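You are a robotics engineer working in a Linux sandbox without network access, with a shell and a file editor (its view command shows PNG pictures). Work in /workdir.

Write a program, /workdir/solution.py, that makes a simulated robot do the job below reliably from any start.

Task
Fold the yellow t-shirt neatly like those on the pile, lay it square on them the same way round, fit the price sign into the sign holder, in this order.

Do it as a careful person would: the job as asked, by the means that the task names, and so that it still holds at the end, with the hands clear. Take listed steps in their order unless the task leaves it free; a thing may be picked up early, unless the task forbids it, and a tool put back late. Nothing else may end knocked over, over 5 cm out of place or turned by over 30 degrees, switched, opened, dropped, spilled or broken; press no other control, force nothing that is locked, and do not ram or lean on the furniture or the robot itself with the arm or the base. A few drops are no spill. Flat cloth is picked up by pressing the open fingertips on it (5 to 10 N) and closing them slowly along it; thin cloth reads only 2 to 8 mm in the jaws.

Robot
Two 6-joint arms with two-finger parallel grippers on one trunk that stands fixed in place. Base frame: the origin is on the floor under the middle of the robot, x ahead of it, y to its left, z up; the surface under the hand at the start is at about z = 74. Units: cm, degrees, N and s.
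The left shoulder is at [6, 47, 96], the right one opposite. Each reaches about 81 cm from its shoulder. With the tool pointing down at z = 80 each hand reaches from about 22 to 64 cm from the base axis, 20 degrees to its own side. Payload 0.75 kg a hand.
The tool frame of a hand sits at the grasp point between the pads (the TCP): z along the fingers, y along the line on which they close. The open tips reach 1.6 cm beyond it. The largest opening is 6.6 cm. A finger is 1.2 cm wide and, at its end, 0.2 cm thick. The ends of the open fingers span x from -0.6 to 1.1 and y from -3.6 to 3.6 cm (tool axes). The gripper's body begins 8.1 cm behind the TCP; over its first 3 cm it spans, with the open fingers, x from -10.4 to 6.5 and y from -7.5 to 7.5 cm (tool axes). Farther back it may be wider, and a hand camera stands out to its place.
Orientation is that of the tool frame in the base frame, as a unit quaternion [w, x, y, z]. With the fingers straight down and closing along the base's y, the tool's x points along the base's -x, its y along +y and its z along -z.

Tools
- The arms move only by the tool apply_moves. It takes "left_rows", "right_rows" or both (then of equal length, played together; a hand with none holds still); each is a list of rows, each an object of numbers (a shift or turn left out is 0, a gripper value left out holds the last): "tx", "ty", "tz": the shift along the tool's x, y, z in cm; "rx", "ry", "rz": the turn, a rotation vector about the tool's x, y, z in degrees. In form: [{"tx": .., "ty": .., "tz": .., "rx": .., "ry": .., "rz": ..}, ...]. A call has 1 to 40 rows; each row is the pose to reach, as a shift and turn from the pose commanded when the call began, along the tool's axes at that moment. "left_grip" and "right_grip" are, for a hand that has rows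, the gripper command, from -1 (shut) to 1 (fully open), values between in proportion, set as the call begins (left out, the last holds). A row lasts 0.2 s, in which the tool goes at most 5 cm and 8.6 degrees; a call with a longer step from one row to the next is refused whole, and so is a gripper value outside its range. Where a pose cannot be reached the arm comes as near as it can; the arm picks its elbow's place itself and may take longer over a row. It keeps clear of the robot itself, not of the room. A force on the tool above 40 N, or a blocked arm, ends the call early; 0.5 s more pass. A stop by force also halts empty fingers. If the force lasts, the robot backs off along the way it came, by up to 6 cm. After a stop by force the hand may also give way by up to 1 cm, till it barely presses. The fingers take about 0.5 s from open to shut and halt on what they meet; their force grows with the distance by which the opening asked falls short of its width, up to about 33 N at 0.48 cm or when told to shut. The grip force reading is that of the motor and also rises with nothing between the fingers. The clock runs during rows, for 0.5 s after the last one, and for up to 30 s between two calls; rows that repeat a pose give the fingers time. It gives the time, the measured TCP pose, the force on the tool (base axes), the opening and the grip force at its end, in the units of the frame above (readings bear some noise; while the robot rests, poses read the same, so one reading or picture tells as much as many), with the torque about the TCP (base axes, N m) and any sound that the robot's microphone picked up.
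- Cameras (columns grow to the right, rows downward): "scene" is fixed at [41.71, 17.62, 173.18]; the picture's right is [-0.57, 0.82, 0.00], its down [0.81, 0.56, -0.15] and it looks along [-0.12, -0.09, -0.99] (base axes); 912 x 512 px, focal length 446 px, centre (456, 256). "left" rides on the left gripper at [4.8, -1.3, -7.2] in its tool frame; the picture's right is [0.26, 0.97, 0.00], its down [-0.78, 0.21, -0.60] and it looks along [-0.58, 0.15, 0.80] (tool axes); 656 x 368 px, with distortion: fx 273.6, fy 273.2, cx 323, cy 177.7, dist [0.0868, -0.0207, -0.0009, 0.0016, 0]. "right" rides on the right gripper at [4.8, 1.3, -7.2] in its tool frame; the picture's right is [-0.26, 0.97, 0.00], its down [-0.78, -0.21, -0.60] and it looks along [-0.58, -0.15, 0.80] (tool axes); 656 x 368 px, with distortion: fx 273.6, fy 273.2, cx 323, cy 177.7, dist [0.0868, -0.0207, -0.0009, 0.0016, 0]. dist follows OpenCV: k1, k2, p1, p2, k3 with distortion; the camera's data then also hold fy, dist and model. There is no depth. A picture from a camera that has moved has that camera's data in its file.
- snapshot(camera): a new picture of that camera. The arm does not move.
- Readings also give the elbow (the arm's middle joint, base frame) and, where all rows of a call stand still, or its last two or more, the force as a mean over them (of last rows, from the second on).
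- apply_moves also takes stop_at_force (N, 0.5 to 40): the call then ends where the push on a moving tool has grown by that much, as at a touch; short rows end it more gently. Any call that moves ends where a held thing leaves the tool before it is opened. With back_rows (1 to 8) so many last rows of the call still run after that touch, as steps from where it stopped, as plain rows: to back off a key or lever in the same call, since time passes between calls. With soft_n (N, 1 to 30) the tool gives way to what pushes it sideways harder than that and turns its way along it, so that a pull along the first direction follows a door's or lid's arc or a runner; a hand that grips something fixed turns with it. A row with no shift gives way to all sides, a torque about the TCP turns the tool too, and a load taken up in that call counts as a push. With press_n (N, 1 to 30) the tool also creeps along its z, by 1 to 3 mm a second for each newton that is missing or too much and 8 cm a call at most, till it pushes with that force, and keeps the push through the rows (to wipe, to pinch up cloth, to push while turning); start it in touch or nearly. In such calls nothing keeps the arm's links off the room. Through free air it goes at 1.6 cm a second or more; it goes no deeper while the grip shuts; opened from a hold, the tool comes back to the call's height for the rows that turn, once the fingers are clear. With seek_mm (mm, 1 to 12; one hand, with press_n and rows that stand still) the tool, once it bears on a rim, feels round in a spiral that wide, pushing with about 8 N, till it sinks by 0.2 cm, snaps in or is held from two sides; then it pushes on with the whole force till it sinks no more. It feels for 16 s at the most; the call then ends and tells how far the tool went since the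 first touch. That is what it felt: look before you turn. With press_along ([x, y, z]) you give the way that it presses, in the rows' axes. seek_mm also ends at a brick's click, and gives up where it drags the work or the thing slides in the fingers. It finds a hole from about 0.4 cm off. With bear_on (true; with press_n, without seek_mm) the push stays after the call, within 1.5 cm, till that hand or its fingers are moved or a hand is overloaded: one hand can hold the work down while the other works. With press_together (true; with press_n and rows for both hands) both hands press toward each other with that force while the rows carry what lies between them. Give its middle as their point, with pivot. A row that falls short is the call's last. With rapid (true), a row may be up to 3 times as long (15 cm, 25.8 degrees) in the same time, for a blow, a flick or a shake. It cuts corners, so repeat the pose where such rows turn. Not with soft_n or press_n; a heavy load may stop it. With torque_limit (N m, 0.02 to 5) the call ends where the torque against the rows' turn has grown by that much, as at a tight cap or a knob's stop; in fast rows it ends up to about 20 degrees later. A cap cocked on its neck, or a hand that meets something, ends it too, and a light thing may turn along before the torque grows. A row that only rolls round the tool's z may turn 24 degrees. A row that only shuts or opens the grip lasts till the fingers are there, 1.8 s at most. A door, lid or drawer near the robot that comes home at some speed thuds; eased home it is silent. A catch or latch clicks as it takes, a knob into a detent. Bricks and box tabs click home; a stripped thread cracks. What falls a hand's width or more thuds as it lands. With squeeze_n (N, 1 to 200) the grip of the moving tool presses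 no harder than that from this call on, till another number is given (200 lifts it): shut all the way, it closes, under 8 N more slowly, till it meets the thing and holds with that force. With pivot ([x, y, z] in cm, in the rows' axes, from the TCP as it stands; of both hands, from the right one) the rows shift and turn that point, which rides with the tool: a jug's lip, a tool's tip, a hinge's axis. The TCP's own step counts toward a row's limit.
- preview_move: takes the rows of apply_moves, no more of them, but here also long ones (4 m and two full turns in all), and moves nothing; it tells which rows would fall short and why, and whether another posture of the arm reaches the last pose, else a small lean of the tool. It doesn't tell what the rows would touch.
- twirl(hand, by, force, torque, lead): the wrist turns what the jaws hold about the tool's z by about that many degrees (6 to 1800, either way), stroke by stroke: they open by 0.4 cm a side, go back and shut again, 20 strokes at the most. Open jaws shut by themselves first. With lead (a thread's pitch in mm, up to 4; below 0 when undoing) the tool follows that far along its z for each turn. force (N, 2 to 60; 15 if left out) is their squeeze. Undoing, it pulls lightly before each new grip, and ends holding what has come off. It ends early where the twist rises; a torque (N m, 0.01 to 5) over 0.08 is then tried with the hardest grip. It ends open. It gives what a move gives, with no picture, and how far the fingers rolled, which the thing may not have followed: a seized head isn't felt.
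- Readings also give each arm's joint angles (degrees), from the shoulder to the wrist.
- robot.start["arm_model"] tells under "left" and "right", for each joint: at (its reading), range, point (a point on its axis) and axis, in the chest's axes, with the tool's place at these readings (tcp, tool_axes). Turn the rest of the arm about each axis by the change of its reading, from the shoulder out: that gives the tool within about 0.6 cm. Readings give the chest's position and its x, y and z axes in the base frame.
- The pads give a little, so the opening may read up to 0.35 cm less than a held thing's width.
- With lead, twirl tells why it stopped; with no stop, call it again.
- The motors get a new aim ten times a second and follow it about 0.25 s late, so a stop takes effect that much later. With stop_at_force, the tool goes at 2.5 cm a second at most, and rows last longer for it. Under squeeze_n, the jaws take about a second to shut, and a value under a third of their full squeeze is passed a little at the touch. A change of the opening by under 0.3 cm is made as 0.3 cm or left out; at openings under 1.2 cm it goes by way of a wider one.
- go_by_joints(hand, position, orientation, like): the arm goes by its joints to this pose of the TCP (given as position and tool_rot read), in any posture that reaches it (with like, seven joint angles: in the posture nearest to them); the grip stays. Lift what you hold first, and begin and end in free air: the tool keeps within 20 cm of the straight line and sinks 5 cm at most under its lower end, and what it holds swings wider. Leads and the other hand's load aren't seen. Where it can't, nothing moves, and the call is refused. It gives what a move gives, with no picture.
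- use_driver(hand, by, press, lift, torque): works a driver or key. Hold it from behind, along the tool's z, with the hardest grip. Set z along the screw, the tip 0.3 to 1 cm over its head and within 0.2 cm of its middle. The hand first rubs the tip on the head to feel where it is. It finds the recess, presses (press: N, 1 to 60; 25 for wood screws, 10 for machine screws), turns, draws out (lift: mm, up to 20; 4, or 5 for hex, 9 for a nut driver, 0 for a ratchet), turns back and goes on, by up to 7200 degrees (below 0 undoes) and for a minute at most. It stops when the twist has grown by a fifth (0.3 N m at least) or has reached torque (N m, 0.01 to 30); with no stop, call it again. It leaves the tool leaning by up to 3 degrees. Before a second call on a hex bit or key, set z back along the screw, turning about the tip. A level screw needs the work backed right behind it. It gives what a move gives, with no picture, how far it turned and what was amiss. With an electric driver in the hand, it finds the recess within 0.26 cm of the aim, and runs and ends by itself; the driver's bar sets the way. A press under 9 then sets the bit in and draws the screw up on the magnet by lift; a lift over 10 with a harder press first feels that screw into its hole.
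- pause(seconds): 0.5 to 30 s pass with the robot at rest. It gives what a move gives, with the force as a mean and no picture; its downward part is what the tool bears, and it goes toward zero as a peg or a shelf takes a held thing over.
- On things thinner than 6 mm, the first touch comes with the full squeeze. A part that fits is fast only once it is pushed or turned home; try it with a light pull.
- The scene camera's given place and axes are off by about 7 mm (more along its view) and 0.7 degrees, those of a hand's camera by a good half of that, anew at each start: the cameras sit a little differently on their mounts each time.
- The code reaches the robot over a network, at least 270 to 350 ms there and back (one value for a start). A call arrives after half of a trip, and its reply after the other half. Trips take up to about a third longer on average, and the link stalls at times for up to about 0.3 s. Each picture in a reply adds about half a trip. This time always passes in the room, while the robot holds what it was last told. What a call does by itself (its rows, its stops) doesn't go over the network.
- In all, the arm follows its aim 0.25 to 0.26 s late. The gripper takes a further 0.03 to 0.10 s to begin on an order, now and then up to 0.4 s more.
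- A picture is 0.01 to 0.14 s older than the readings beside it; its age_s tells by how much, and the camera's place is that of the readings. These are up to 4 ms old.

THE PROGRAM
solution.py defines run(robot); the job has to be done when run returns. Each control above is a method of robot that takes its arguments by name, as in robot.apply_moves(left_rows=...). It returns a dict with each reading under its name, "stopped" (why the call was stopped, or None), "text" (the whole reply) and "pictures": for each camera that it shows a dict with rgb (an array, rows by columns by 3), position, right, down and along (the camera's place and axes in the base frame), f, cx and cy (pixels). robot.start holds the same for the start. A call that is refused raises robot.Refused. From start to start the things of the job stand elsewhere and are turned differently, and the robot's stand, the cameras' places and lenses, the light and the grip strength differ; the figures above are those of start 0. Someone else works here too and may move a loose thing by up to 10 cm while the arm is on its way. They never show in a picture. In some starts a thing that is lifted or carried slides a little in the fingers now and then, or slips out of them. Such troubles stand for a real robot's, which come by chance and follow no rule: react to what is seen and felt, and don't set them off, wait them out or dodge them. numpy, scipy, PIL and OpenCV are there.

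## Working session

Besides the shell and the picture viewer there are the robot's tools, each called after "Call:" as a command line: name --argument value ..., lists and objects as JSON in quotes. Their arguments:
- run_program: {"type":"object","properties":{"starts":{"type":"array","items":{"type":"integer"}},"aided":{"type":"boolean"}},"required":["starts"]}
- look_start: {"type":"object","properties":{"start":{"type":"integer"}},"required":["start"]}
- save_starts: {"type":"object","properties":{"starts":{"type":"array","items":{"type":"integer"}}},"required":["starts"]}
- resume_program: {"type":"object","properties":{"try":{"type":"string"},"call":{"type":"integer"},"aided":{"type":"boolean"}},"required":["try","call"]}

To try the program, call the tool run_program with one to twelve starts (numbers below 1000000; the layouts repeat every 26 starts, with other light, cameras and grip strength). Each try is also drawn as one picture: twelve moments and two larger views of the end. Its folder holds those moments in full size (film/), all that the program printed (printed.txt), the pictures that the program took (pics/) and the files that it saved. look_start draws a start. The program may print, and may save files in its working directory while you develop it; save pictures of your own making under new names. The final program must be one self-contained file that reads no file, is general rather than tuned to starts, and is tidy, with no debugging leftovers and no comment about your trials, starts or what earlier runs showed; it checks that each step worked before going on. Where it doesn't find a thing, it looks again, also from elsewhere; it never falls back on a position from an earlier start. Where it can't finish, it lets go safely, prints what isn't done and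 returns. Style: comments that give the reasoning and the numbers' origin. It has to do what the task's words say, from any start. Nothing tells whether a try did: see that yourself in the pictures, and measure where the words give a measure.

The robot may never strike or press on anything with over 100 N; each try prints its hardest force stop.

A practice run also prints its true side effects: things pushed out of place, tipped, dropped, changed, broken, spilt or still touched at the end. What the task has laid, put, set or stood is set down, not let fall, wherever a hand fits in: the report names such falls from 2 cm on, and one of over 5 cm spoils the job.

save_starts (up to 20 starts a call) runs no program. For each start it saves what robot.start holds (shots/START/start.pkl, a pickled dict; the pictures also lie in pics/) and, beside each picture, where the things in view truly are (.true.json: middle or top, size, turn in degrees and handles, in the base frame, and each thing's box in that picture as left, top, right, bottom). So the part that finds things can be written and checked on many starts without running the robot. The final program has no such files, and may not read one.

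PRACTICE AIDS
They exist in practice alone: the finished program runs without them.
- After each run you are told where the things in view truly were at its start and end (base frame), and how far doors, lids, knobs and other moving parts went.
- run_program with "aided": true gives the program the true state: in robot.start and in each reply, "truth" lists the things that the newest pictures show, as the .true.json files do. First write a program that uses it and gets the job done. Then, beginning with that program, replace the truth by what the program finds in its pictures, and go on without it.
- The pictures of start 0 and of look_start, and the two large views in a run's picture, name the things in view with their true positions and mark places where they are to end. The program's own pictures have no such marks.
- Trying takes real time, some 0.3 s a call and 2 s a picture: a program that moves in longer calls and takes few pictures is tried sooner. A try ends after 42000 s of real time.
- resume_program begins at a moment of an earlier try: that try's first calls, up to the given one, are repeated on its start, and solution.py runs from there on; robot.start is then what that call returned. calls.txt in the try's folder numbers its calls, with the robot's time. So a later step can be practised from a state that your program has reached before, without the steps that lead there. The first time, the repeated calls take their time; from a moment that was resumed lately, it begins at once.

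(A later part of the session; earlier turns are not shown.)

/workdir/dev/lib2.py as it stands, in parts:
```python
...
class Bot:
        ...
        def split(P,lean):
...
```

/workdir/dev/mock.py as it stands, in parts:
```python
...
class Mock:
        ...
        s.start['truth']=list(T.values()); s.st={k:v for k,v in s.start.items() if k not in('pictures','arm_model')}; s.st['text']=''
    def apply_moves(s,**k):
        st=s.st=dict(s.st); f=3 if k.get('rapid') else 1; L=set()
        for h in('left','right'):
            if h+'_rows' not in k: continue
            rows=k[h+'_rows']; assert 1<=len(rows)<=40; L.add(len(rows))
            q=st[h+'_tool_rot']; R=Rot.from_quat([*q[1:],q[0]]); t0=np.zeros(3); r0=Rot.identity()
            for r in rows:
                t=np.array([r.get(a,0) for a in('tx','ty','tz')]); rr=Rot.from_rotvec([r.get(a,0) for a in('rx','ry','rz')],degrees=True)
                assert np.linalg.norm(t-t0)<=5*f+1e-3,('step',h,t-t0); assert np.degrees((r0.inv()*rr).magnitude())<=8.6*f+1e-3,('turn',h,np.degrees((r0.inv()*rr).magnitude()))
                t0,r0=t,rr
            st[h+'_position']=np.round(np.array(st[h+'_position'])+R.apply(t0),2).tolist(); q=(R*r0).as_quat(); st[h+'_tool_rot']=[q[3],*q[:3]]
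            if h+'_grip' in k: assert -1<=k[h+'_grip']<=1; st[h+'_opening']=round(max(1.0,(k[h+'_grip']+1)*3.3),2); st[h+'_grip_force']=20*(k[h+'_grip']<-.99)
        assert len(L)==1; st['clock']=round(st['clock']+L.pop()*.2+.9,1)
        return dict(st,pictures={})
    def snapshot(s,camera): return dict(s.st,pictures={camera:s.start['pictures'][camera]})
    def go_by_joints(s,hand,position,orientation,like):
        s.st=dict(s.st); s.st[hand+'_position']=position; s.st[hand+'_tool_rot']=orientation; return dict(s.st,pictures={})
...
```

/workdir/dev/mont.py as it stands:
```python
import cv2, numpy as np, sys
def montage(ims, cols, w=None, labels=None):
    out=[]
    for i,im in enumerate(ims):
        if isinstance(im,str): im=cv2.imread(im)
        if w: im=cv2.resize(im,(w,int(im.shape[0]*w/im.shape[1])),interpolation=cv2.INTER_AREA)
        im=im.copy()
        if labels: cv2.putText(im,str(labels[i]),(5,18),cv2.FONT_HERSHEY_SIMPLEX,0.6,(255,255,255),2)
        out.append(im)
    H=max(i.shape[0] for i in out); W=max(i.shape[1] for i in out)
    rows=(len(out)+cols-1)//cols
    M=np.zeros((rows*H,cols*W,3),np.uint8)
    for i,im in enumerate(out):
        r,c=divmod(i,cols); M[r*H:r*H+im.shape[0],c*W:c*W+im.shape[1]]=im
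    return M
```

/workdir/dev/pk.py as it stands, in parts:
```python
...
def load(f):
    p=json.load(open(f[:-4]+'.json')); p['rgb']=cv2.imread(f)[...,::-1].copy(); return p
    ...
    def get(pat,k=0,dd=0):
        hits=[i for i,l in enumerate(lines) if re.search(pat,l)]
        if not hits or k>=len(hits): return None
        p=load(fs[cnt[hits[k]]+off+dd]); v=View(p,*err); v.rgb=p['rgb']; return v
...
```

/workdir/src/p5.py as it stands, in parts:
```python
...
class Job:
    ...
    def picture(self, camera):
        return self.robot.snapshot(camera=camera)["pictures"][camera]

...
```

View /workdir/view/a.jpg

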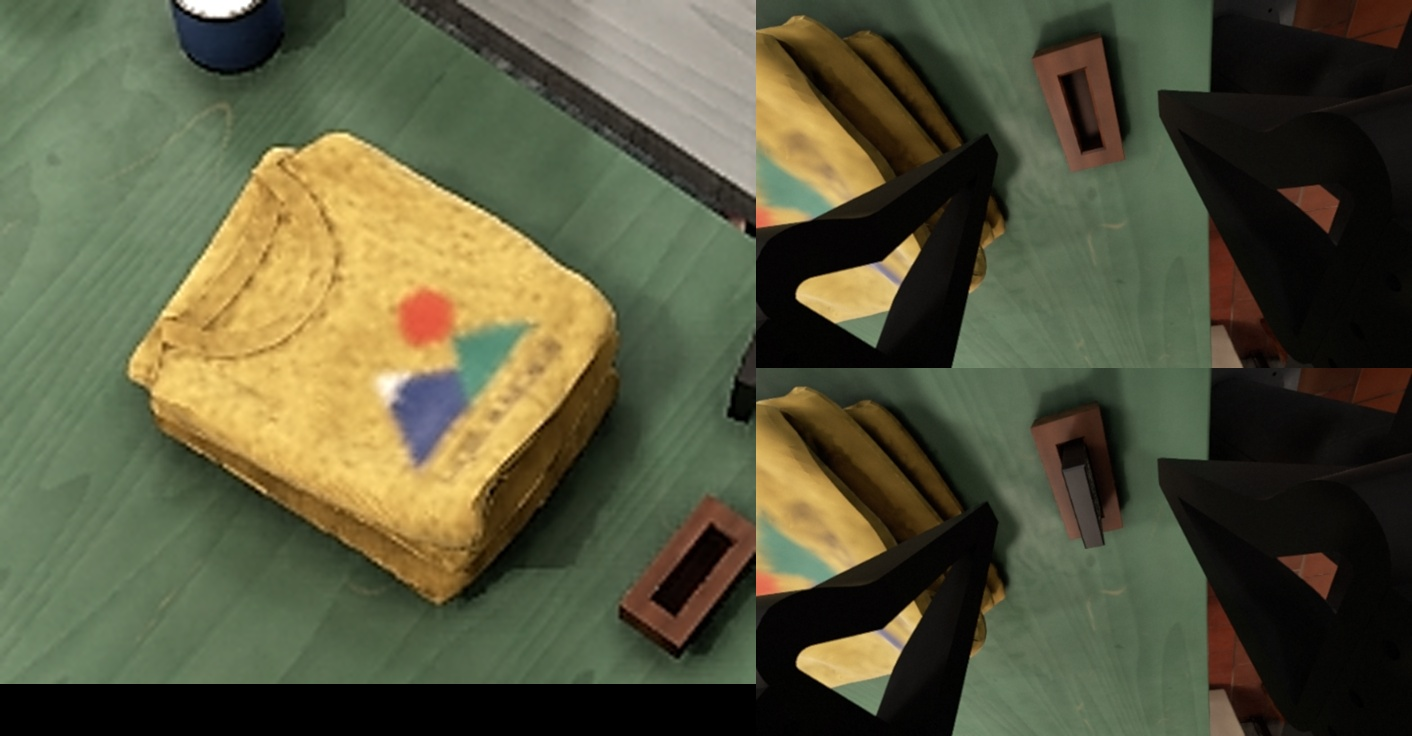

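Call:
run_program --starts '[368,369,372,377,379,381,382,383,387,392,394,395]'

```text
start 368: the program ran to its end; ended at 570 s after 298 calls; force stops 0; side effects: none; picture: runs/061_start368/film.png
truly, at the start (base frame, cm): yellow t-shirt middle [59.2, 42.2, 77.2], its own corners (two of the hem, then the upper outer ends) [[51.2, 40.0, 74.2], [57.9, 42.4, 74.2], [64.9, 32.3, 74.1], [52.9, 49.0, 74.1]], the middle of its top edge [67.2, 40.4, 74.5], 19% lying open; price sign middle [39.5, -7.9, 76.5], turned -74.0 degrees; sign holder top [38.5, 6.0, 74.6], turned -90.0 degrees; lacquer tin middle [47.0, -31.0, 77.1], turned 0.0 degrees; folded yellow t-shirt middle [66.2, 11.4, 77.1], turned -86.0 degrees; folded yellow t-shirt middle [66.3, 12.0, 75.0], turned -89.0 degrees
truly, at the end (base frame, cm): yellow t-shirt middle [63.7, 8.4, 79.3], its own corners (two of the hem, then the upper outer ends) [[72.2, 9.1, 78.3], [73.8, -0.3, 78.3], [68.3, 12.3, 79.1], [64.3, 4.6, 78.2]], the middle of its top edge [73.7, 7.8, 78.9], 28% lying open; price sign middle [38.4, 6.0, 77.1], turned -90.0 degrees; sign holder top [38.5, 6.0, 74.6], turned -90.0 degrees; striped napkin middle [50.9, 76.3, 76.5], its own corners [[43.1, 77.8, 74.1], [47.1, 70.0, 74.2], [46.5, 67.2, 74.1], [61.1, 80.6, 75.0]], 19% lying open; lacquer tin middle [45.5, -41.0, 77.1], turned 0.0 degrees
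Done: the t-shirt lies folded on the pile, and the price sign is in its holder.

start 369: the program ran to its end; ended at 476 s after 253 calls; force stops 0; side effects: none; picture: runs/061_start369/film.png
truly, at the start (base frame, cm): yellow t-shirt middle [53.8, 39.2, 77.2], its own corners (two of the hem, then the upper outer ends) [[46.8, 34.7, 74.2], [52.4, 39.1, 74.2], [62.2, 31.6, 74.1], [45.6, 43.8, 74.1]], the middle of its top edge [61.9, 40.0, 74.5], 19% lying open; price sign middle [45.0, -11.0, 76.5], turned -122.0 degrees; sign holder top [38.5, 1.0, 74.6], turned -90.0 degrees; folded yellow t-shirt middle [58.0, 4.3, 77.1], turned -89.0 degrees; folded yellow t-shirt middle [57.8, 4.6, 75.0], turned -92.0 degrees; lacquer tin middle [46.0, -26.0, 77.1], turned 0.0 degrees; lacquer tin middle [47.0, -36.0, 77.1], turned 0.0 degrees
truly, at the end (base frame, cm): yellow t-shirt middle [55.2, 1.0, 79.5], its own corners (two of the hem, then the upper outer ends) [[64.0, 2.6, 78.3], [67.1, -5.0, 78.2], [56.5, 2.8, 80.2], [56.3, -1.4, 78.3]], the middle of its top edge [65.4, 1.9, 79.0], 28% lying open; price sign middle [38.4, 0.9, 77.1], turned -91.0 degrees; sign holder top [38.5, 1.0, 74.6], turned -90.0 degrees; lacquer tin middle [45.5, -46.0, 77.1], turned 0.0 degrees; lacquer tin middle [47.0, -36.0, 77.1], turned 0.0 degrees
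Done: the t-shirt lies folded on the pile, and the price sign is in its holder.

start 372: the program ran to its end; ended at 388 s after 215 calls; force stops 0; side effects: none; picture: runs/061_start372/film.png
truly, at the start (base frame, cm): yellow t-shirt middle [55.2, 25.8, 77.2], its own corners (two of the hem, then the upper outer ends) [[47.1, 23.6, 74.2], [53.9, 26.0, 74.2], [60.9, 15.9, 74.1], [48.8, 32.6, 74.1]], the middle of its top edge [63.1, 24.0, 74.5], 19% lying open; price sign middle [31.2, -22.5, 76.5], turned -103.0 degrees; sign holder top [33.5, -14.0, 74.6], turned -90.0 degrees; folded yellow t-shirt middle [50.3, -16.3, 77.1], turned -74.0 degrees; folded yellow t-shirt middle [50.1, -15.5, 75.0], turned -77.0 degrees; lacquer tin middle [41.0, -41.0, 77.1], turned 0.0 degrees
truly, at the end (base frame, cm): yellow t-shirt middle [51.2, -16.5, 79.4], its own corners (two of the hem, then the upper outer ends) [[59.8, -15.1, 78.4], [61.7, -15.8, 78.3], [52.7, -12.8, 79.3], [49.9, -21.0, 78.3]], the middle of its top edge [60.5, -12.3, 79.2], 28% lying open; price sign middle [33.4, -14.0, 77.1], turned -90.0 degrees; lacquer tin middle [40.5, -61.0, 77.1], turned 0.0 degrees; lacquer tin middle [42.0, -51.0, 77.1], turned 0.0 degrees; striped napkin middle [45.9, 56.3, 76.5], its own corners [[38.1, 57.8, 74.1], [42.0, 50.0, 74.2], [41.5, 47.2, 74.1], [56.1, 60.6, 75.0]], 19% lying open; lacquer tin middle [41.0, -41.0, 77.1], turned 0.0 degrees
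Done: the t-shirt lies folded on the pile, and the price sign is in its holder.

start 377: the program ran to its end; ended at 482 s after 250 calls; force stops 0; side effects: none; picture: runs/061_start377/film.png
truly, at the start (base frame, cm): yellow t-shirt middle [61.2, 29.7, 77.2], its own corners (two of the hem, then the upper outer ends) [[52.9, 30.2, 74.2], [60.0, 30.4, 74.2], [63.5, 18.5, 74.1], [57.3, 38.2, 74.1]], the middle of its top edge [68.2, 25.5, 74.5], 19% lying open; price sign middle [45.5, -14.4, 76.5], turned -102.0 degrees; sign holder top [38.5, -4.0, 74.6], turned -90.0 degrees; folded yellow t-shirt middle [59.2, 3.4, 77.1], turned -117.0 degrees; folded yellow t-shirt middle [59.0, 4.3, 75.0], turned -119.0 degrees; lacquer tin middle [46.0, -31.0, 77.1], turned 0.0 degrees
truly, at the end (base frame, cm): yellow t-shirt middle [57.8, 1.3, 79.3], its own corners (two of the hem, then the upper outer ends) [[68.1, 0.5, 78.3], [66.3, -6.3, 78.4], [60.5, 4.7, 79.1], [59.6, -3.0, 78.3]], the middle of its top edge [67.0, -2.4, 78.8], 29% lying open; price sign middle [38.5, -3.9, 77.1], turned -90.0 degrees; lacquer tin middle [45.5, -51.0, 77.1], turned 0.0 degrees; striped napkin middle [50.9, 66.3, 76.5], its own corners [[43.1, 67.8, 74.1], [47.1, 60.0, 74.2], [46.5, 57.2, 74.1], [61.1, 70.6, 75.0]], 19% lying open; lacquer tin middle [47.0, -41.0, 77.1], turned 0.0 degrees
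Done: the t-shirt lies folded on the pile, and the price sign is in its holder.

start 379: the program ran to its end; ended at 516 s after 276 calls; force stops 0; side effects: none; picture: runs/061_start379/film.png
truly, at the start (base frame, cm): yellow t-shirt middle [53.2, 30.0, 77.2], its own corners (two of the hem, then the upper outer ends) [[45.1, 32.1, 74.2], [52.2, 30.9, 74.2], [53.3, 18.6, 74.1], [51.0, 39.1, 74.1]], the middle of its top edge [59.3, 24.6, 74.5], 19% lying open; price sign middle [52.0, -11.2, 76.5], turned -58.0 degrees; sign holder top [38.5, 1.0, 74.6], turned -90.0 degrees; lacquer tin middle [45.5, -46.0, 77.1], turned 0.0 degrees; lacquer tin middle [47.0, -36.0, 77.1], turned 0.0 degrees; lacquer tin middle [46.0, -26.0, 77.1], turned 0.0 degrees
truly, at the end (base frame, cm): yellow t-shirt middle [67.6, 6.8, 79.4], its own corners (two of the hem, then the upper outer ends) [[76.8, 2.7, 78.3], [74.2, -2.4, 78.4], [71.4, 9.1, 79.7], [67.0, 3.8, 78.2]], the middle of its top edge [76.8, 2.3, 79.3], 27% lying open; price sign middle [38.4, 0.9, 77.1], turned -90.0 degrees; sign holder top [38.5, 1.0, 74.6], turned -90.0 degrees; lacquer tin middle [45.5, -46.0, 77.1], turned 0.0 degrees; striped napkin middle [50.9, 71.3, 76.5], its own corners [[43.1, 72.8, 74.1], [47.1, 65.0, 74.2], [46.5, 62.2, 74.1], [61.1, 75.6, 75.0]], 19% lying open; lacquer tin middle [47.0, -36.0, 77.1], turned 0.0 degrees
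Done: the t-shirt lies folded on the pile, and the price sign is in its holder.

start 381: the program ran to its end; ended at 499 s after 268 calls; force stops 0; side effects: none; picture: runs/061_start381/film.png
truly, at the start (base frame, cm): yellow t-shirt middle [64.7, 35.2, 77.2], its own corners (two of the hem, then the upper outer ends) [[57.7, 30.7, 74.2], [63.3, 35.1, 74.2], [73.1, 27.6, 74.1], [56.5, 39.8, 74.1]], the middle of its top edge [72.8, 36.0, 74.5], 19% lying open; price sign middle [47.5, -8.2, 76.5], turned -71.0 degrees; sign holder top [43.5, -4.0, 74.6], turned -90.0 degrees; lacquer tin middle [51.0, -31.0, 77.1], turned 0.0 degrees
truly, at the end (base frame, cm): yellow t-shirt middle [63.6, -4.1, 79.4], its own corners (two of the hem, then the upper outer ends) [[72.7, -5.2, 78.3], [71.9, -11.4, 78.6], [65.4, -0.6, 79.1], [66.7, -7.9, 78.3]], the middle of its top edge [73.8, -7.2, 78.9], 27% lying open; price sign middle [43.4, -4.2, 77.1], turned -90.0 degrees; lacquer tin middle [50.5, -51.0, 77.1], turned 0.0 degrees; lacquer tin middle [52.0, -41.0, 77.1], turned 0.0 degrees
Done: the t-shirt lies folded on the pile, and the price sign is in its holder.

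start 382: the program ran to its end; ended at 523 s after 291 calls; force stops 0; side effects: none; picture: runs/061_start382/film.png
truly, at the start (base frame, cm): yellow t-shirt middle [56.0, 39.6, 77.2], its own corners (two of the hem, then the upper outer ends) [[47.8, 38.0, 74.2], [54.7, 40.0, 74.2], [61.0, 29.4, 74.1], [50.0, 46.9, 74.1]], the middle of its top edge [63.8, 37.4, 74.5], 19% lying open; price sign middle [50.3, -12.2, 76.5], turned -67.0 degrees; sign holder top [43.5, 1.0, 74.6], turned -90.0 degrees; lacquer tin middle [50.5, -46.0, 77.1], turned 0.0 degrees; lacquer tin middle [52.0, -36.0, 77.1], turned 0.0 degrees; folded yellow t-shirt middle [65.9, 6.9, 77.1], turned -109.0 degrees; folded yellow t-shirt middle [65.7, 7.5, 75.0], turned -112.0 degrees
truly, at the end (base frame, cm): yellow t-shirt middle [66.1, 5.4, 79.4], its own corners (two of the hem, then the upper outer ends) [[74.5, 4.1, 78.3], [74.3, -5.3, 78.2], [68.7, 7.9, 79.1], [69.0, 3.1, 78.3]], the middle of its top edge [76.2, 2.8, 78.9], 28% lying open; price sign middle [43.6, 1.1, 77.1], turned -89.0 degrees; lacquer tin middle [50.5, -46.0, 77.1], turned 0.0 degrees; striped napkin middle [55.9, 71.3, 76.5], its own corners [[48.0, 72.8, 74.1], [52.0, 65.0, 74.2], [51.5, 62.3, 74.1], [66.0, 75.6, 75.0]], 19% lying open
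Done: the t-shirt lies folded on the pile, and the price sign is in its holder.

start 383: the program ran to its end; ended at 397 s after 212 calls; force stops 0; side effects: none; picture: runs/061_start383/film.png
truly, at the start (base frame, cm): yellow t-shirt middle [60.5, 17.2, 77.2], its own corners (two of the hem, then the upper outer ends) [[52.3, 16.2, 74.2], [59.3, 17.6, 74.2], [64.7, 6.6, 74.1], [55.3, 24.9, 74.1]], the middle of its top edge [68.1, 14.2, 74.5], 19% lying open; price sign middle [34.6, -15.6, 76.5], turned -66.0 degrees; sign holder top [38.5, -14.0, 74.6], turned -90.0 degrees; folded yellow t-shirt middle [57.5, -16.0, 77.1], turned -83.0 degrees; folded yellow t-shirt middle [57.5, -15.3, 75.0], turned -86.0 degrees
truly, at the end (base frame, cm): yellow t-shirt middle [55.6, -14.4, 79.3], its own corners (two of the hem, then the upper outer ends) [[65.9, -13.2, 78.3], [67.5, -17.6, 78.3], [57.5, -9.9, 79.1], [55.9, -18.1, 78.2]], the middle of its top edge [65.3, -13.8, 79.3], 28% lying open; price sign middle [38.5, -13.9, 77.1], turned -90.0 degrees; sign holder top [38.5, -14.0, 74.6], turned -90.0 degrees; lacquer tin middle [45.5, -61.0, 77.1], turned 0.0 degrees; lacquer tin middle [47.0, -51.0, 77.1], turned 0.0 degrees; striped napkin middle [50.9, 56.3, 76.5], its own corners [[43.0, 57.8, 74.1], [47.0, 50.0, 74.2], [46.5, 47.1, 74.1], [61.0, 60.6, 75.0]], 19% lying open; lacquer tin middle [46.0, -41.0, 77.1], turned 0.0 degrees
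Done: the t-shirt lies folded on the pile, and the price sign is in its holder.

start 387: the program ran to its end; ended at 443 s after 251 calls; force stops 0; side effects: none; picture: runs/061_start387/film.png
truly, at the start (base frame, cm): yellow t-shirt middle [57.9, 29.6, 77.2], its own corners (two of the hem, then the upper outer ends) [[49.6, 29.2, 74.2], [56.7, 30.1, 74.2], [61.4, 18.7, 74.1], [53.1, 37.7, 74.1]], the middle of its top edge [65.3, 26.2, 74.5], 19% lying open; price sign middle [46.4, -18.3, 76.5], turned -68.0 degrees; sign holder top [43.5, -9.0, 74.6], turned -90.0 degrees; lacquer tin middle [51.0, -36.0, 77.1], turned 0.0 degrees; folded yellow t-shirt middle [65.8, -10.1, 77.1], turned -83.0 degrees; folded yellow t-shirt middle [65.9, -9.4, 75.0], turned -86.0 degrees; lacquer tin middle [52.0, -46.0, 77.1], turned 0.0 degrees
truly, at the end (base frame, cm): yellow t-shirt middle [61.5, -8.7, 79.4], its own corners (two of the hem, then the upper outer ends) [[69.4, -11.0, 78.5], [71.2, -14.9, 78.3], [65.2, -5.3, 79.6], [63.9, -12.6, 78.3]], the middle of its top edge [72.1, -11.2, 78.8], 28% lying open; price sign middle [43.5, -9.0, 77.1], turned -91.0 degrees; sign holder top [43.5, -9.0, 74.6], turned -90.0 degrees; lacquer tin middle [50.5, -56.0, 77.1], turned 0.0 degrees; lacquer tin middle [52.0, -46.0, 77.1], turned 0.0 degrees; striped napkin middle [55.9, 61.3, 76.5], its own corners [[48.1, 62.8, 74.1], [52.0, 55.0, 74.2], [51.5, 52.2, 74.1], [66.1, 65.6, 75.0]], 19% lying open
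Done: the t-shirt lies folded on the pile, and the price sign is in its holder.

start 392: the program ran to its end; ended at 463 s after 253 calls; force stops 0; side effects: cocoa tin tipped; picture: runs/061_start392/film.png
truly, at the start (base frame, cm): yellow t-shirt middle [53.9, 14.6, 77.2], its own corners (two of the hem, then the upper outer ends) [[45.9, 12.1, 74.2], [52.5, 14.8, 74.2], [60.0, 5.0, 74.1], [47.2, 21.2, 74.1]], the middle of its top edge [61.9, 13.2, 74.5], 19% lying open; price sign middle [37.7, -30.6, 76.5], turned -76.0 degrees; sign holder top [33.5, -19.0, 74.6], turned -90.0 degrees; folded yellow t-shirt middle [55.6, -19.7, 77.1], turned -88.0 degrees; lacquer tin middle [41.0, -46.0, 77.1], turned 0.0 degrees; folded yellow t-shirt middle [55.5, -19.4, 75.0], turned -91.0 degrees
truly, at the end (base frame, cm): yellow t-shirt middle [53.8, -14.1, 77.4], its own corners (two of the hem, then the upper outer ends) [[66.0, -0.4, 74.5], [67.0, -28.0, 76.6], [46.0, -27.2, 74.5], [53.4, 2.1, 74.7]], the middle of its top edge [59.4, -17.0, 78.7], 45% lying open; price sign middle [33.4, -19.0, 77.1], turned -91.0 degrees; sign holder top [33.5, -19.0, 74.6], turned -90.0 degrees; lacquer tin middle [40.5, -66.0, 77.1], turned 0.0 degrees; lacquer tin middle [42.0, -56.0, 77.1], turned 0.0 degrees; lacquer tin middle [41.0, -46.0, 77.1], turned 0.0 degrees
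Not done: folding the t-shirt onto the pile; the fingers get no hold of the cloth.

start 394: the program ran to its end; ended at 577 s after 298 calls; force stops 0; side effects: none; picture: runs/061_start394/film.png
truly, at the start (base frame, cm): yellow t-shirt middle [59.2, 42.2, 77.2], its own corners (two of the hem, then the upper outer ends) [[51.2, 40.0, 74.2], [57.9, 42.4, 74.2], [64.9, 32.3, 74.1], [52.9, 49.0, 74.1]], the middle of its top edge [67.2, 40.4, 74.5], 19% lying open; price sign middle [39.5, -7.9, 76.5], turned -74.0 degrees; sign holder top [38.5, 6.0, 74.6], turned -90.0 degrees; lacquer tin middle [46.0, -21.0, 77.1], turned 0.0 degrees; lacquer tin middle [47.0, -31.0, 77.1], turned 0.0 degrees; folded yellow t-shirt middle [66.2, 11.4, 77.1], turned -86.0 degrees; folded yellow t-shirt middle [66.3, 12.0, 75.0], turned -89.0 degrees; lacquer tin middle [45.5, -41.0, 77.1], turned 0.0 degrees
truly, at the end (base frame, cm): yellow t-shirt middle [64.2, 9.8, 79.4], its own corners (two of the hem, then the upper outer ends) [[73.4, 9.5, 78.5], [74.7, 4.8, 78.3], [66.9, 13.5, 79.5], [64.9, 6.2, 78.7]], the middle of its top edge [75.0, 8.7, 78.6], 28% lying open; price sign middle [38.6, 6.0, 77.1], turned -91.0 degrees; sign holder top [38.5, 6.0, 74.6], turned -90.0 degrees; striped napkin middle [50.9, 76.3, 76.5], its own corners [[43.1, 77.8, 74.1], [47.1, 70.0, 74.2], [46.5, 67.2, 74.1], [61.1, 80.6, 75.0]], 19% lying open; lacquer tin middle [45.5, -41.0, 77.1], turned 0.0 degrees
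Done: the t-shirt lies folded on the pile, and the price sign is in its holder.

start 395: the program ran to its end; ended at 474 s after 260 calls; force stops 0; side effects: none; picture: runs/061_start395/film.png
truly, at the start (base frame, cm): yellow t-shirt middle [53.8, 39.2, 77.2], its own corners (two of the hem, then the upper outer ends) [[46.8, 34.7, 74.2], [52.4, 39.1, 74.2], [62.2, 31.6, 74.1], [45.6, 43.8, 74.1]], the middle of its top edge [61.9, 40.0, 74.5], 19% lying open; price sign middle [45.0, -11.0, 76.5], turned -122.0 degrees; sign holder top [38.5, 1.0, 74.6], turned -90.0 degrees; folded yellow t-shirt middle [58.0, 4.3, 77.1], turned -89.0 degrees; folded yellow t-shirt middle [57.8, 4.6, 75.0], turned -92.0 degrees; lacquer tin middle [46.0, -26.0, 77.1], turned 0.0 degrees; striped napkin middle [50.9, 71.3, 76.5], its own corners [[43.1, 72.8, 74.1], [47.1, 65.0, 74.2], [46.5, 62.2, 74.1], [61.1, 75.6, 75.0]], 19% lying open; cinnamon tin middle [70.0, 60.0, 76.3], turned -90.0 degrees; lacquer tin middle [47.0, -36.0, 77.1], turned 0.0 degrees
truly, at the end (base frame, cm): yellow t-shirt middle [55.0, 4.5, 79.6], its own corners (two of the hem, then the upper outer ends) [[63.6, 3.4, 78.3], [65.4, -0.5, 79.2], [57.3, 8.5, 80.0], [56.1, 3.3, 78.8]], the middle of its top edge [65.5, 4.7, 78.9], 27% lying open; price sign middle [38.4, 0.9, 77.1], turned -90.0 degrees; sign holder top [38.5, 1.0, 74.6], turned -90.0 degrees; lacquer tin middle [45.5, -46.0, 77.1], turned 0.0 degrees; striped napkin middle [50.9, 71.3, 76.5], its own corners [[43.1, 72.8, 74.1], [47.1, 65.0, 74.2], [46.5, 62.2, 74.1], [61.1, 75.6, 75.0]], 19% lying open; lacquer tin middle [47.0, -36.0, 77.1], turned 0.0 degrees
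Done: the t-shirt lies folded on the pile, and the price sign is in its holder.
```

```bash
cd /workdir; python3 dev/un.py 061 "368 369 372 377 379 381 382 383 387 394 395" packet 11 4 && cp view/a.jpg view/b.jpg; python3 dev/sz.py 061 2>&1 | tail -14; ls runs/061_start392/pics | grep png | tr '\n' ' '
```

```text
061 368 near -13.2 far 10.9 right -10.4 left  9.8 | L 24.1 W 20.2 | rect 24.1 x 20.2 turn   0 fill 0.89 | -9.1.. 9.7  -9.5.. 9.8 -10.3.. 9.7
061 369 near -12.3 far 11.4 right -10.2 left  9.9 | L 23.7 W 20.1 | rect 23.7 x 20.1 turn   0 fill 0.89 | -9.9.. 9.9  -9.9.. 9.9 -10.1.. 9.7
061 372 near -13.1 far 11.8 right  -9.8 left  9.2 | L 24.9 W 19.0 | rect 24.9 x 19.0 turn   0 fill 0.92 | -9.7.. 9.1  -9.6.. 9.1  -9.8.. 8.9
061 377 near -11.8 far 11.8 right  -9.6 left 10.2 | L 23.6 W 19.8 | rect 23.6 x 19.8 turn   0 fill 0.92 | -9.0.. 9.6  -9.5..10.0  -9.6..10.1
061 379 near -13.6 far 11.6 right -10.0 left  9.4 | L 25.2 W 19.4 | rect 24.8 x 19.3 turn   5 fill 0.90 | -9.8.. 8.2  -9.9.. 8.9  -9.9.. 9.4
061 381 near -12.1 far 11.3 right  -9.2 left 11.0 | L 23.4 W 20.2 | rect 23.4 x 20.2 turn   1 fill 0.90 | -9.1..10.6  -8.8..10.6  -9.2..11.0
061 382 near -12.1 far 11.4 right -10.3 left 10.8 | L 23.5 W 21.1 | rect 23.5 x 21.1 turn  -0 fill 0.88 | -9.1.. 9.2  -9.4..10.1 -10.1..10.7
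061 383 near -12.5 far 11.8 right -10.1 left  9.5 | L 24.3 W 19.6 | rect 23.7 x 19.3 turn   3 fill 0.93 |-10.0.. 8.7  -9.8.. 9.3  -9.4.. 9.3
061 387 near -12.7 far  8.9 right  -9.8 left 10.6 | L 21.6 W 20.4 | rect 21.6 x 20.2 turn   1 fill 0.91 | -9.7.. 9.6  -9.7..10.2  -9.5..10.5
061 392 near -11.7 far 11.5 right -12.6 left 15.9 | L 23.2 W 28.5 | rect 28.5 x 23.2 turn   0 fill 0.87 |-12.5..15.9  -8.7..15.9  -9.1..15.9
061 394 near -12.7 far 10.2 right  -9.4 left 10.0 | L 22.9 W 19.4 | rect 22.8 x 18.7 turn   4 fill 0.67 | -9.4.. 9.2  -4.1.. 9.7   1.9..10.0
061 395 near -12.4 far 11.5 right  -9.3 left 10.8 | L 23.9 W 20.1 | rect 23.7 x 20.0 turn   1 fill 0.90 | -9.0..10.5  -9.3..10.6  -9.2..10.8
000_left.png 000_right.png 000_scene.png 003_scene.png 006_scene.png 008_scene.png 010_scene.png 012_scene.png 014_scene.png 016_scene.png 020_scene.png 021_scene.png 022_scene.png 024_right.png 028_scene.png 029_scene.png 031_left.png 035_scene.png 045_scene.png 048_scene.png 058_scene.png 061_left.png 064_scene.png 068_left.png 075_right.png 078_right.png 082_scene.png 083_scene.png 084_scene.png 086_scene.png 113_scene.png 115_scene.png 130_scene.png 132_scene.png 162_scene.png 163_scene.png 164_scene.png 166_scene.png 221_scene.png 223_scene.png 231_scene.png 233_scene.png 241_scene.png 242_scene.png 248_right.png 251_right.png 282_right.png 
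```

View /workdir/view/b.jpg

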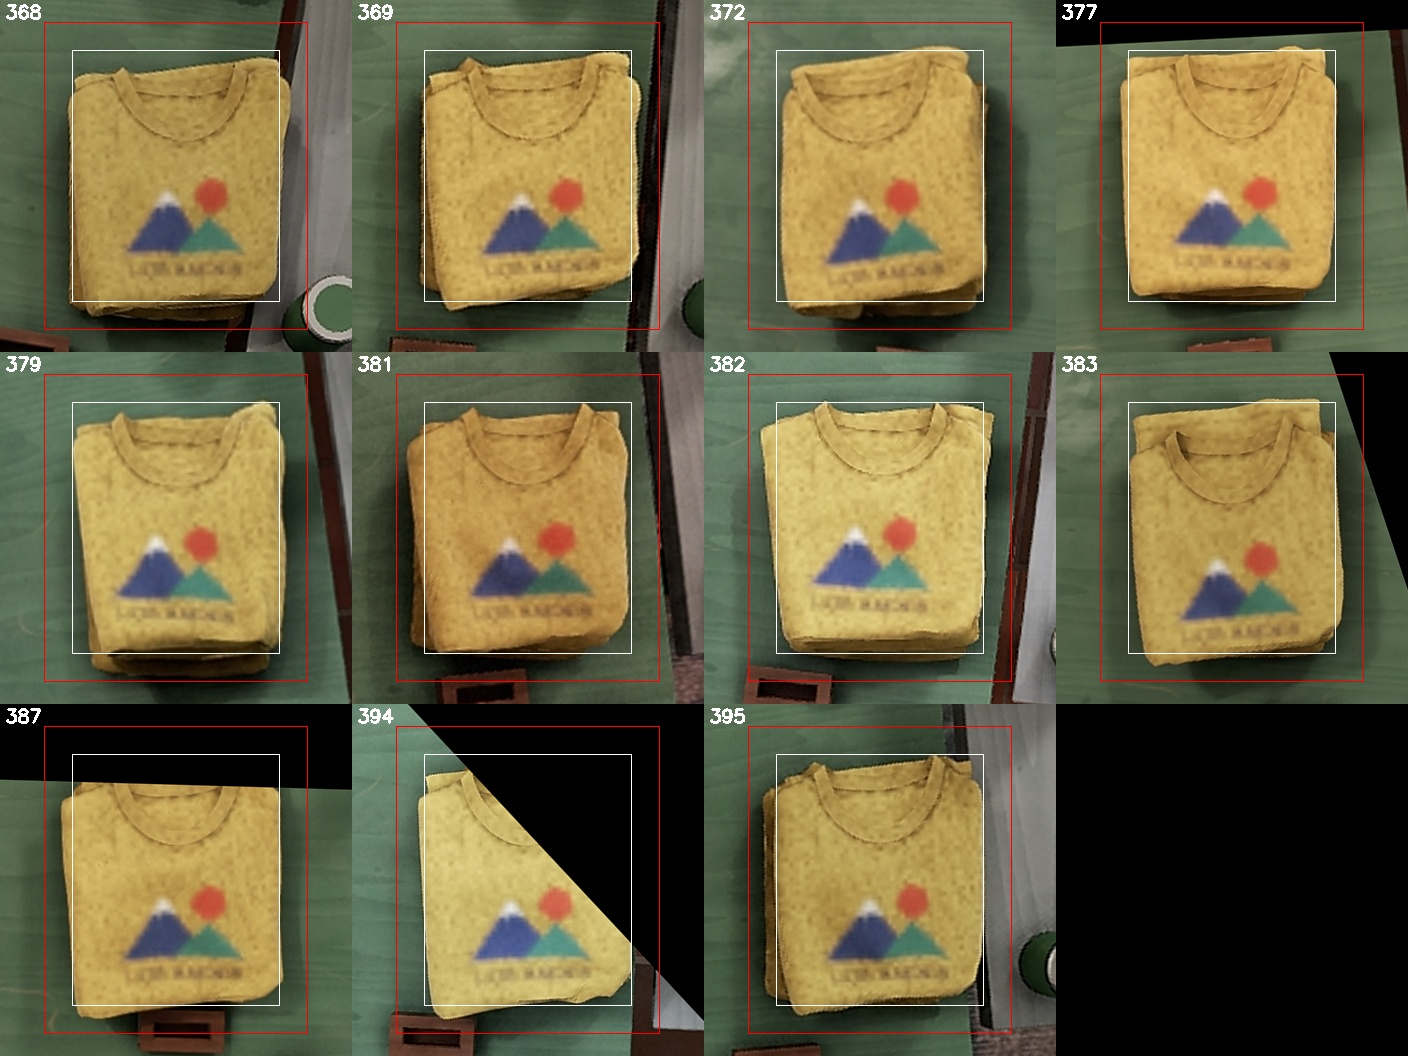

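View /workdir/runs/061_start392/film.png

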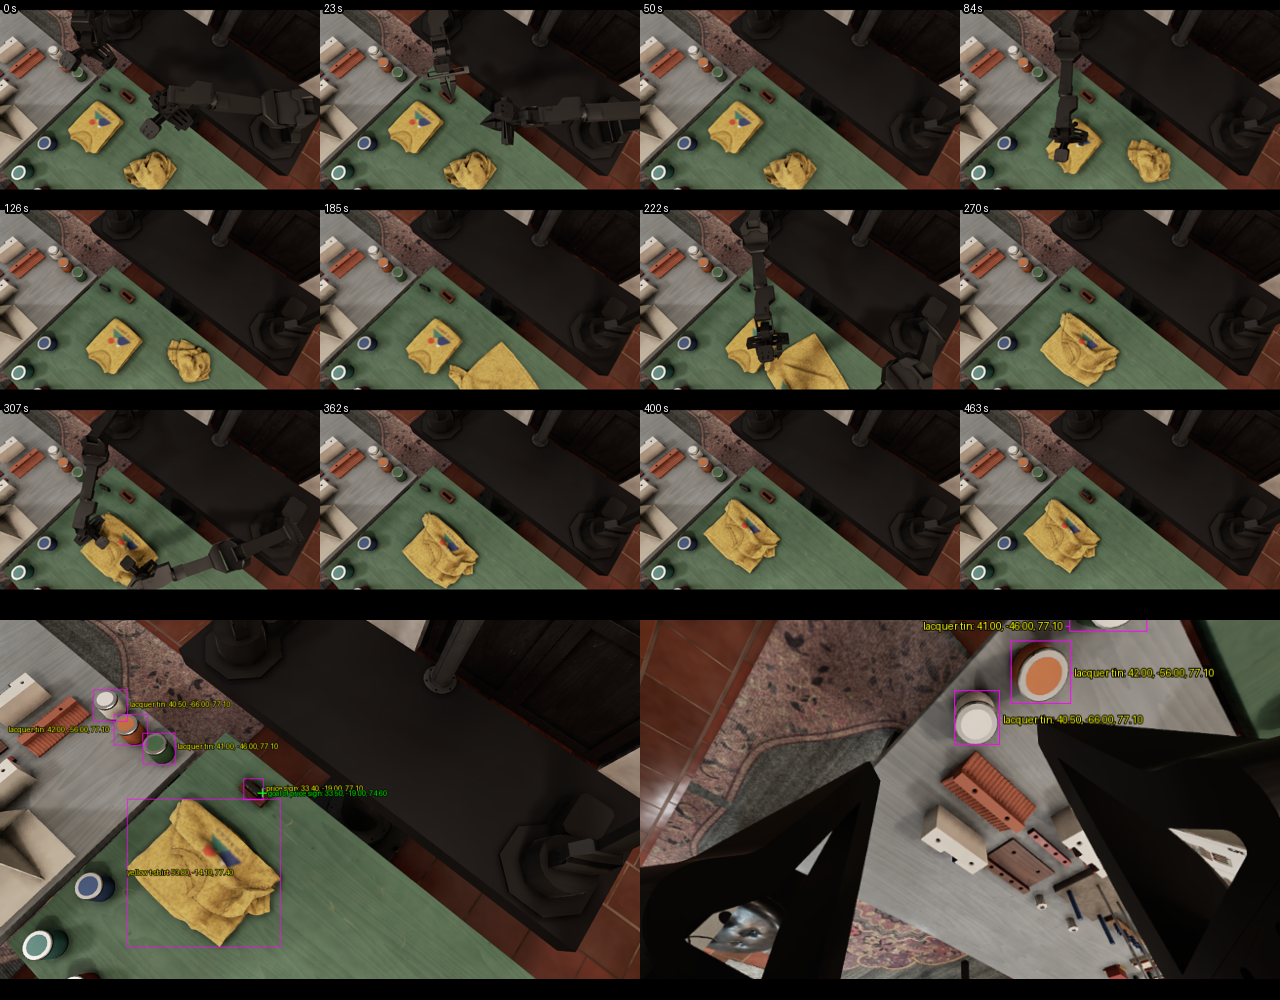

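```bash
cd /workdir && python3 - <<'E'
import cv2,numpy as np
d='runs/061_start392/pics/'
ims=[]
for n in '084 113 115 130 132 162 164 166 221'.split():
    a=cv2.imread(d+n+'_scene.png')[180:512,150:750]
    a=cv2.resize(a,None,fx=0.85,fy=0.85)
    cv2.putText(a,n,(5,20),0,0.7,(255,255,255),2); ims.append(a)
cv2.imwrite('view/a.jpg',np.vstack([np.hstack(ims[i:i+3]) for i in (0,3,6)]))
E
sed -n 75,200p runs/061_start392/calls.txt | tr '\n' ';' | sed 's/apply_moves/m/g; s/go_by_joints/J/g; s/snapshot/S/g; s/ s / /g'; echo; sed -n 1,60p dev/un.py
```

```text
75 141.7 m;76 143.3 m;77 144.8 m;78 146.7 m;79 147.9 m;80 149.5 m;81 155.2 m;82 157.6 m;83 161.3 m;84 163.3 m;85 164.7 m;86 168.4 m;87 170.4 m;88 175.5 m;89 177.8 m;90 179.2 m;91 180.4 m;92 182.4 J;93 184.9 J;94 185.2 S;95 189.9 m;96 190.3 S;97 192.3 m;98 193.7 m;99 195.5 m;100 197.7 m;101 199.2 m;102 200.7 m;103 201.9 m;104 203.9 m;105 209.8 m;106 211.3 m;107 212.8 m;108 215.2 J;109 215.6 S;110 222.0 m;111 222.3 S;112 226.1 m;113 227.7 m;114 229.5 m;115 231.6 m;116 233.2 m;117 234.7 m;118 235.9 m;119 237.7 m;120 239.8 m;121 240.8 m;122 244.1 m;123 246.9 m;124 248.3 m;125 250.0 m;126 251.5 m;127 253.1 m;128 254.8 m;129 256.2 m;130 257.3 m;131 258.5 m;132 260.0 m;133 261.0 m;134 262.4 m;135 263.6 m;136 266.4 J;137 268.8 J;138 269.1 S;139 269.7 S;140 270.1 S;141 274.4 m;142 274.7 S;143 277.9 m;144 279.9 m;145 281.7 m;146 283.4 m;147 284.4 m;148 285.9 m;149 287.1 m;150 289.0 m;151 290.6 m;152 292.2 m;153 293.2 m;154 299.0 m;155 300.0 m;156 305.8 m;157 307.4 m;158 308.4 m;159 309.4 m;160 310.8 m;161 312.6 m;162 314.1 m;163 315.9 m;164 318.1 m;165 319.7 m;166 321.8 m;167 323.0 m;168 324.1 m;169 325.3 m;170 326.9 m;171 328.3 m;172 330.1 m;173 332.0 m;174 333.5 m;175 334.7 m;176 336.1 m;177 337.7 m;178 339.2 m;179 341.0 m;180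 342.8 m;181 344.9 m;182 346.4 m;183 347.4 m;184 348.8 m;185 350.1 m;186 352.5 m;187 353.9 m;188 355.4 m;189 357.2 m;190 359.4 J;191 361.6 J;192 361.9 S;193 366.8 m;194 367.1 S;195 369.0 m;196 370.0 m;197 371.6 m;198 375.7 m;199 377.1 m;200 378.3 m;
"""un.py run "starts" what(flat,doubled,packet,end) [scale] [cols]: pictures of an unaided run in the pile's frame."""
import sys,glob,re,json,pickle,os,numpy as np,cv2; sys.path.insert(0,'/workdir/dev')
from mont import montage
from pk import *
def V(f):
    p=load(f); v=View(p); v.rgb=p['rgb']; return v
def stages(d):
    if os.path.exists(d+'/un.pkl'): return pickle.load(open(d+'/un.pkl','rb'))
    fs=sorted(glob.glob(d+'/pics/*_scene.png')); num=[int(f.split('/')[-1][:3]) for f in fs]
    rights=[int(f.split('/')[-1][:3]) for f in glob.glob(d+'/pics/*_right.png')]
    gaps=[i for i in range(1,len(fs)) if num[i]-num[i-1]>=20 and not any(num[i-1]<r<num[i] for r in rights)]
    out={'end':fs[-1]}
    if gaps:
        g=gaps[0]; P=None
        for k in (g-2,g-3,g-1):
            P=find_pile(V(fs[k]))
            if P: break
        out.update(pile=(P.origin,P.heading),bare=fs[k],flat=fs[g])
        if len(gaps)>1: out['doubled']=fs[gaps[1]]
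        if len(gaps)>2: out['packet']=fs[gaps[-1]]
    pickle.dump(out,open(d+'/un.pkl','wb')); return out
if __name__=='__main__':
    run=sys.argv[1]; s=float(sys.argv[4]) if len(sys.argv)>4 else 11; L=[]
    for n in sys.argv[2].split():
        S=stages(f'/workdir/runs/{run}_start{n}')
        for w in sys.argv[3].split(','):
            if w not in S or 'pile' not in S: continue
            P=Place(*S['pile']); v=V(S[w])
            if w=='flat': im=rect(v,Place(P(3,22),P.heading),74.5,s/2,(36,36))
            else: im=rect(v,P,77.5 if w=='bare' else 79.8,s,(16,23 if w=='doubled' else 16))
            L.append((im,n))
    cv2.imwrite('/workdir/view/a.jpg',montage([a for a,_ in L],int(sys.argv[5]) if len(sys.argv)>5 else 6,None,[b for _,b in L]))
```

View /workdir/view/a.jpg

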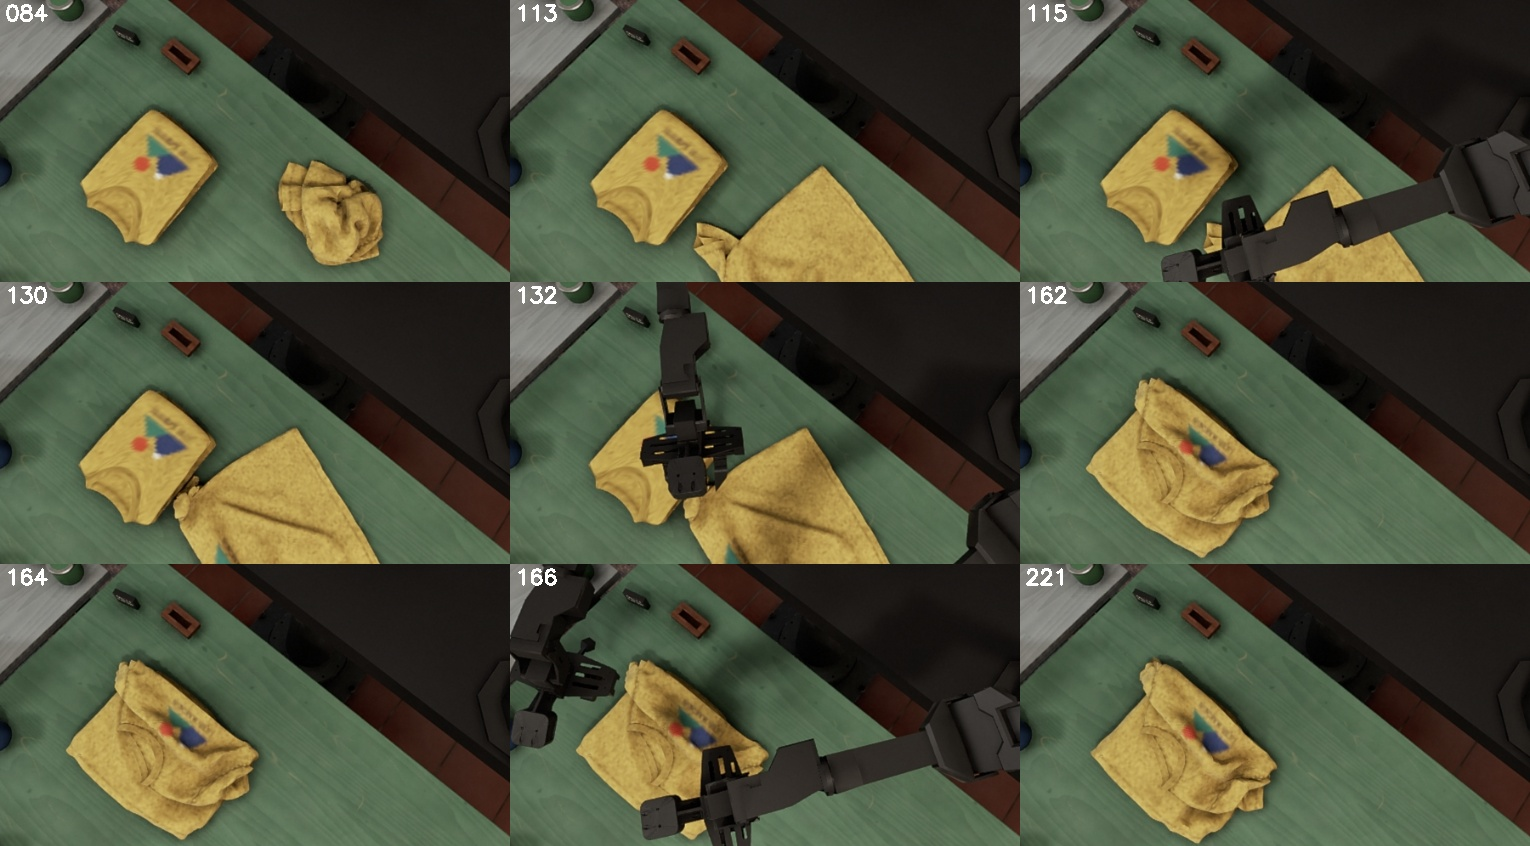

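```bash
cd /workdir && grep -l -i "cocoa" shots/*/pics/*.true.json | head -5; python3 - <<'E'
import glob,json
seen={}
for f in sorted(glob.glob('/workdir/shots/*/pics/*.true.json')):
    j=json.load(open(f)); L=j if isinstance(j,list) else j.get('things',j)
    hold=[t for t in L if 'holder' in t.get('name','')]
    if not hold: continue
    h=hold[0]; hp=h.get('top') or h.get('middle') or h.get('centre')
    for t in L:
        p=t.get('middle') or t.get('top') or t.get('centre')
        if p and 'shirt' not in t['name'] and 'sign' not in t['name']:
            seen.setdefault((t['name'],round(p[0]-hp[0]),round(p[1]-hp[1]),round(p[2]),str(t.get('size'))),[]).append(f.split('/')[3])
for k,v in sorted(seen.items()): print(k,len(v))
E
sed -n 1,30p dev/pk.py
```

```text
('chocolate pack', 32, 64, 76, '[3.6, 2.4, 5.0]') 12
('cinnamon tin', 32, 59, 76, '[2.4, 2.4, 4.7]') 21
('lacquer tin', 7, -47, 77, '[6.2, 6.2, 6.2]') 3
('lacquer tin', 8, -37, 77, '[6.2, 6.2, 6.2]') 90
('lacquer tin', 8, -27, 77, '[6.2, 6.2, 6.2]') 135
('striped napkin', 12, 70, 76, 'None') 18
"""pk.py run "starts" [pattern] [scale]: bare pile and packet in the pile's frame, calibrated camera"""
import sys,glob,re,json,numpy as np,cv2; sys.path.insert(0,'/workdir/dev')
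from mont import montage
src=''.join(open(f'/workdir/src/p{i}.py').read() for i in(1,2,3)); log=lambda *a:None; exec(src)
def load(f):
    p=json.load(open(f[:-4]+'.json')); p['rgb']=cv2.imread(f)[...,::-1].copy(); return p
def nums(s): return [float(x) for x in re.findall(r'-?\d+\.?\d*(?:e[-+]?\d+)?',s)]
def shots(d):
    fs=sorted(glob.glob(d+'/pics/*_scene.png')); lines=open(d+'/log.txt').read().split('\n')
    cnt=np.cumsum([bool(re.match(r'  snap \d+ scene',l)) for l in lines]); off=len(fs)-1-cnt[-1]
    c=nums([l for l in lines if l.startswith('CAL')][-1]); err=(np.array(c[1:4]),Rot.from_rotvec(c[4:7],degrees=True))
    def get(pat,k=0,dd=0):
        hits=[i for i,l in enumerate(lines) if re.search(pat,l)]
        if not hits or k>=len(hits): return None
        p=load(fs[cnt[hits[k]]+off+dd]); v=View(p,*err); v.rgb=p['rgb']; return v
    return lines,get
def rect(v,P,z,s,R=(16,16),marks=True):
    g=np.stack(np.meshgrid(np.arange(R[0],-R[0],-1/s),np.arange(R[1],-R[1],-1/s),z,indexing='ij'),-1)[:,:,0]
    uv=v.project(P.to_base(g)).astype(np.float32); im=cv2.remap(v.rgb,uv[...,0],uv[...,1],cv2.INTER_CUBIC)[...,::-1].copy()
    for m,c in((0,(255,255,255)),(2.5,(0,0,255)))[:2*marks]:
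        cv2.rectangle(im,(int((R[1]-9.45-m)*s),int((R[0]-11.45-m)*s)),(int((R[1]+9.45+m)*s),int((R[0]+11.45+m)*s)),c,1)
    return im
def pile_of(lines):
    l=next(l for l in lines if l.startswith('DOUBLED PLAN')); q=nums(l); F=Place(vec(q[0],q[1],0),q[2]); return Place(vec(q[3],q[4],0),q[5]) if len(q)>3 else Place(F(11.2,-3.3),q[2])
if __name__=='__main__':
    run=sys.argv[1]; pat=sys.argv[3] if len(sys.argv)>3 else '^STATE laid'; s=float(sys.argv[4]) if len(sys.argv)>4 else 11; L=[]
    for n in sys.argv[2].split():
        lines,get=shots(f'/workdir/runs/{run}_start{n}')
        try: P=pile_of(lines)
        except StopIteration: continue
```

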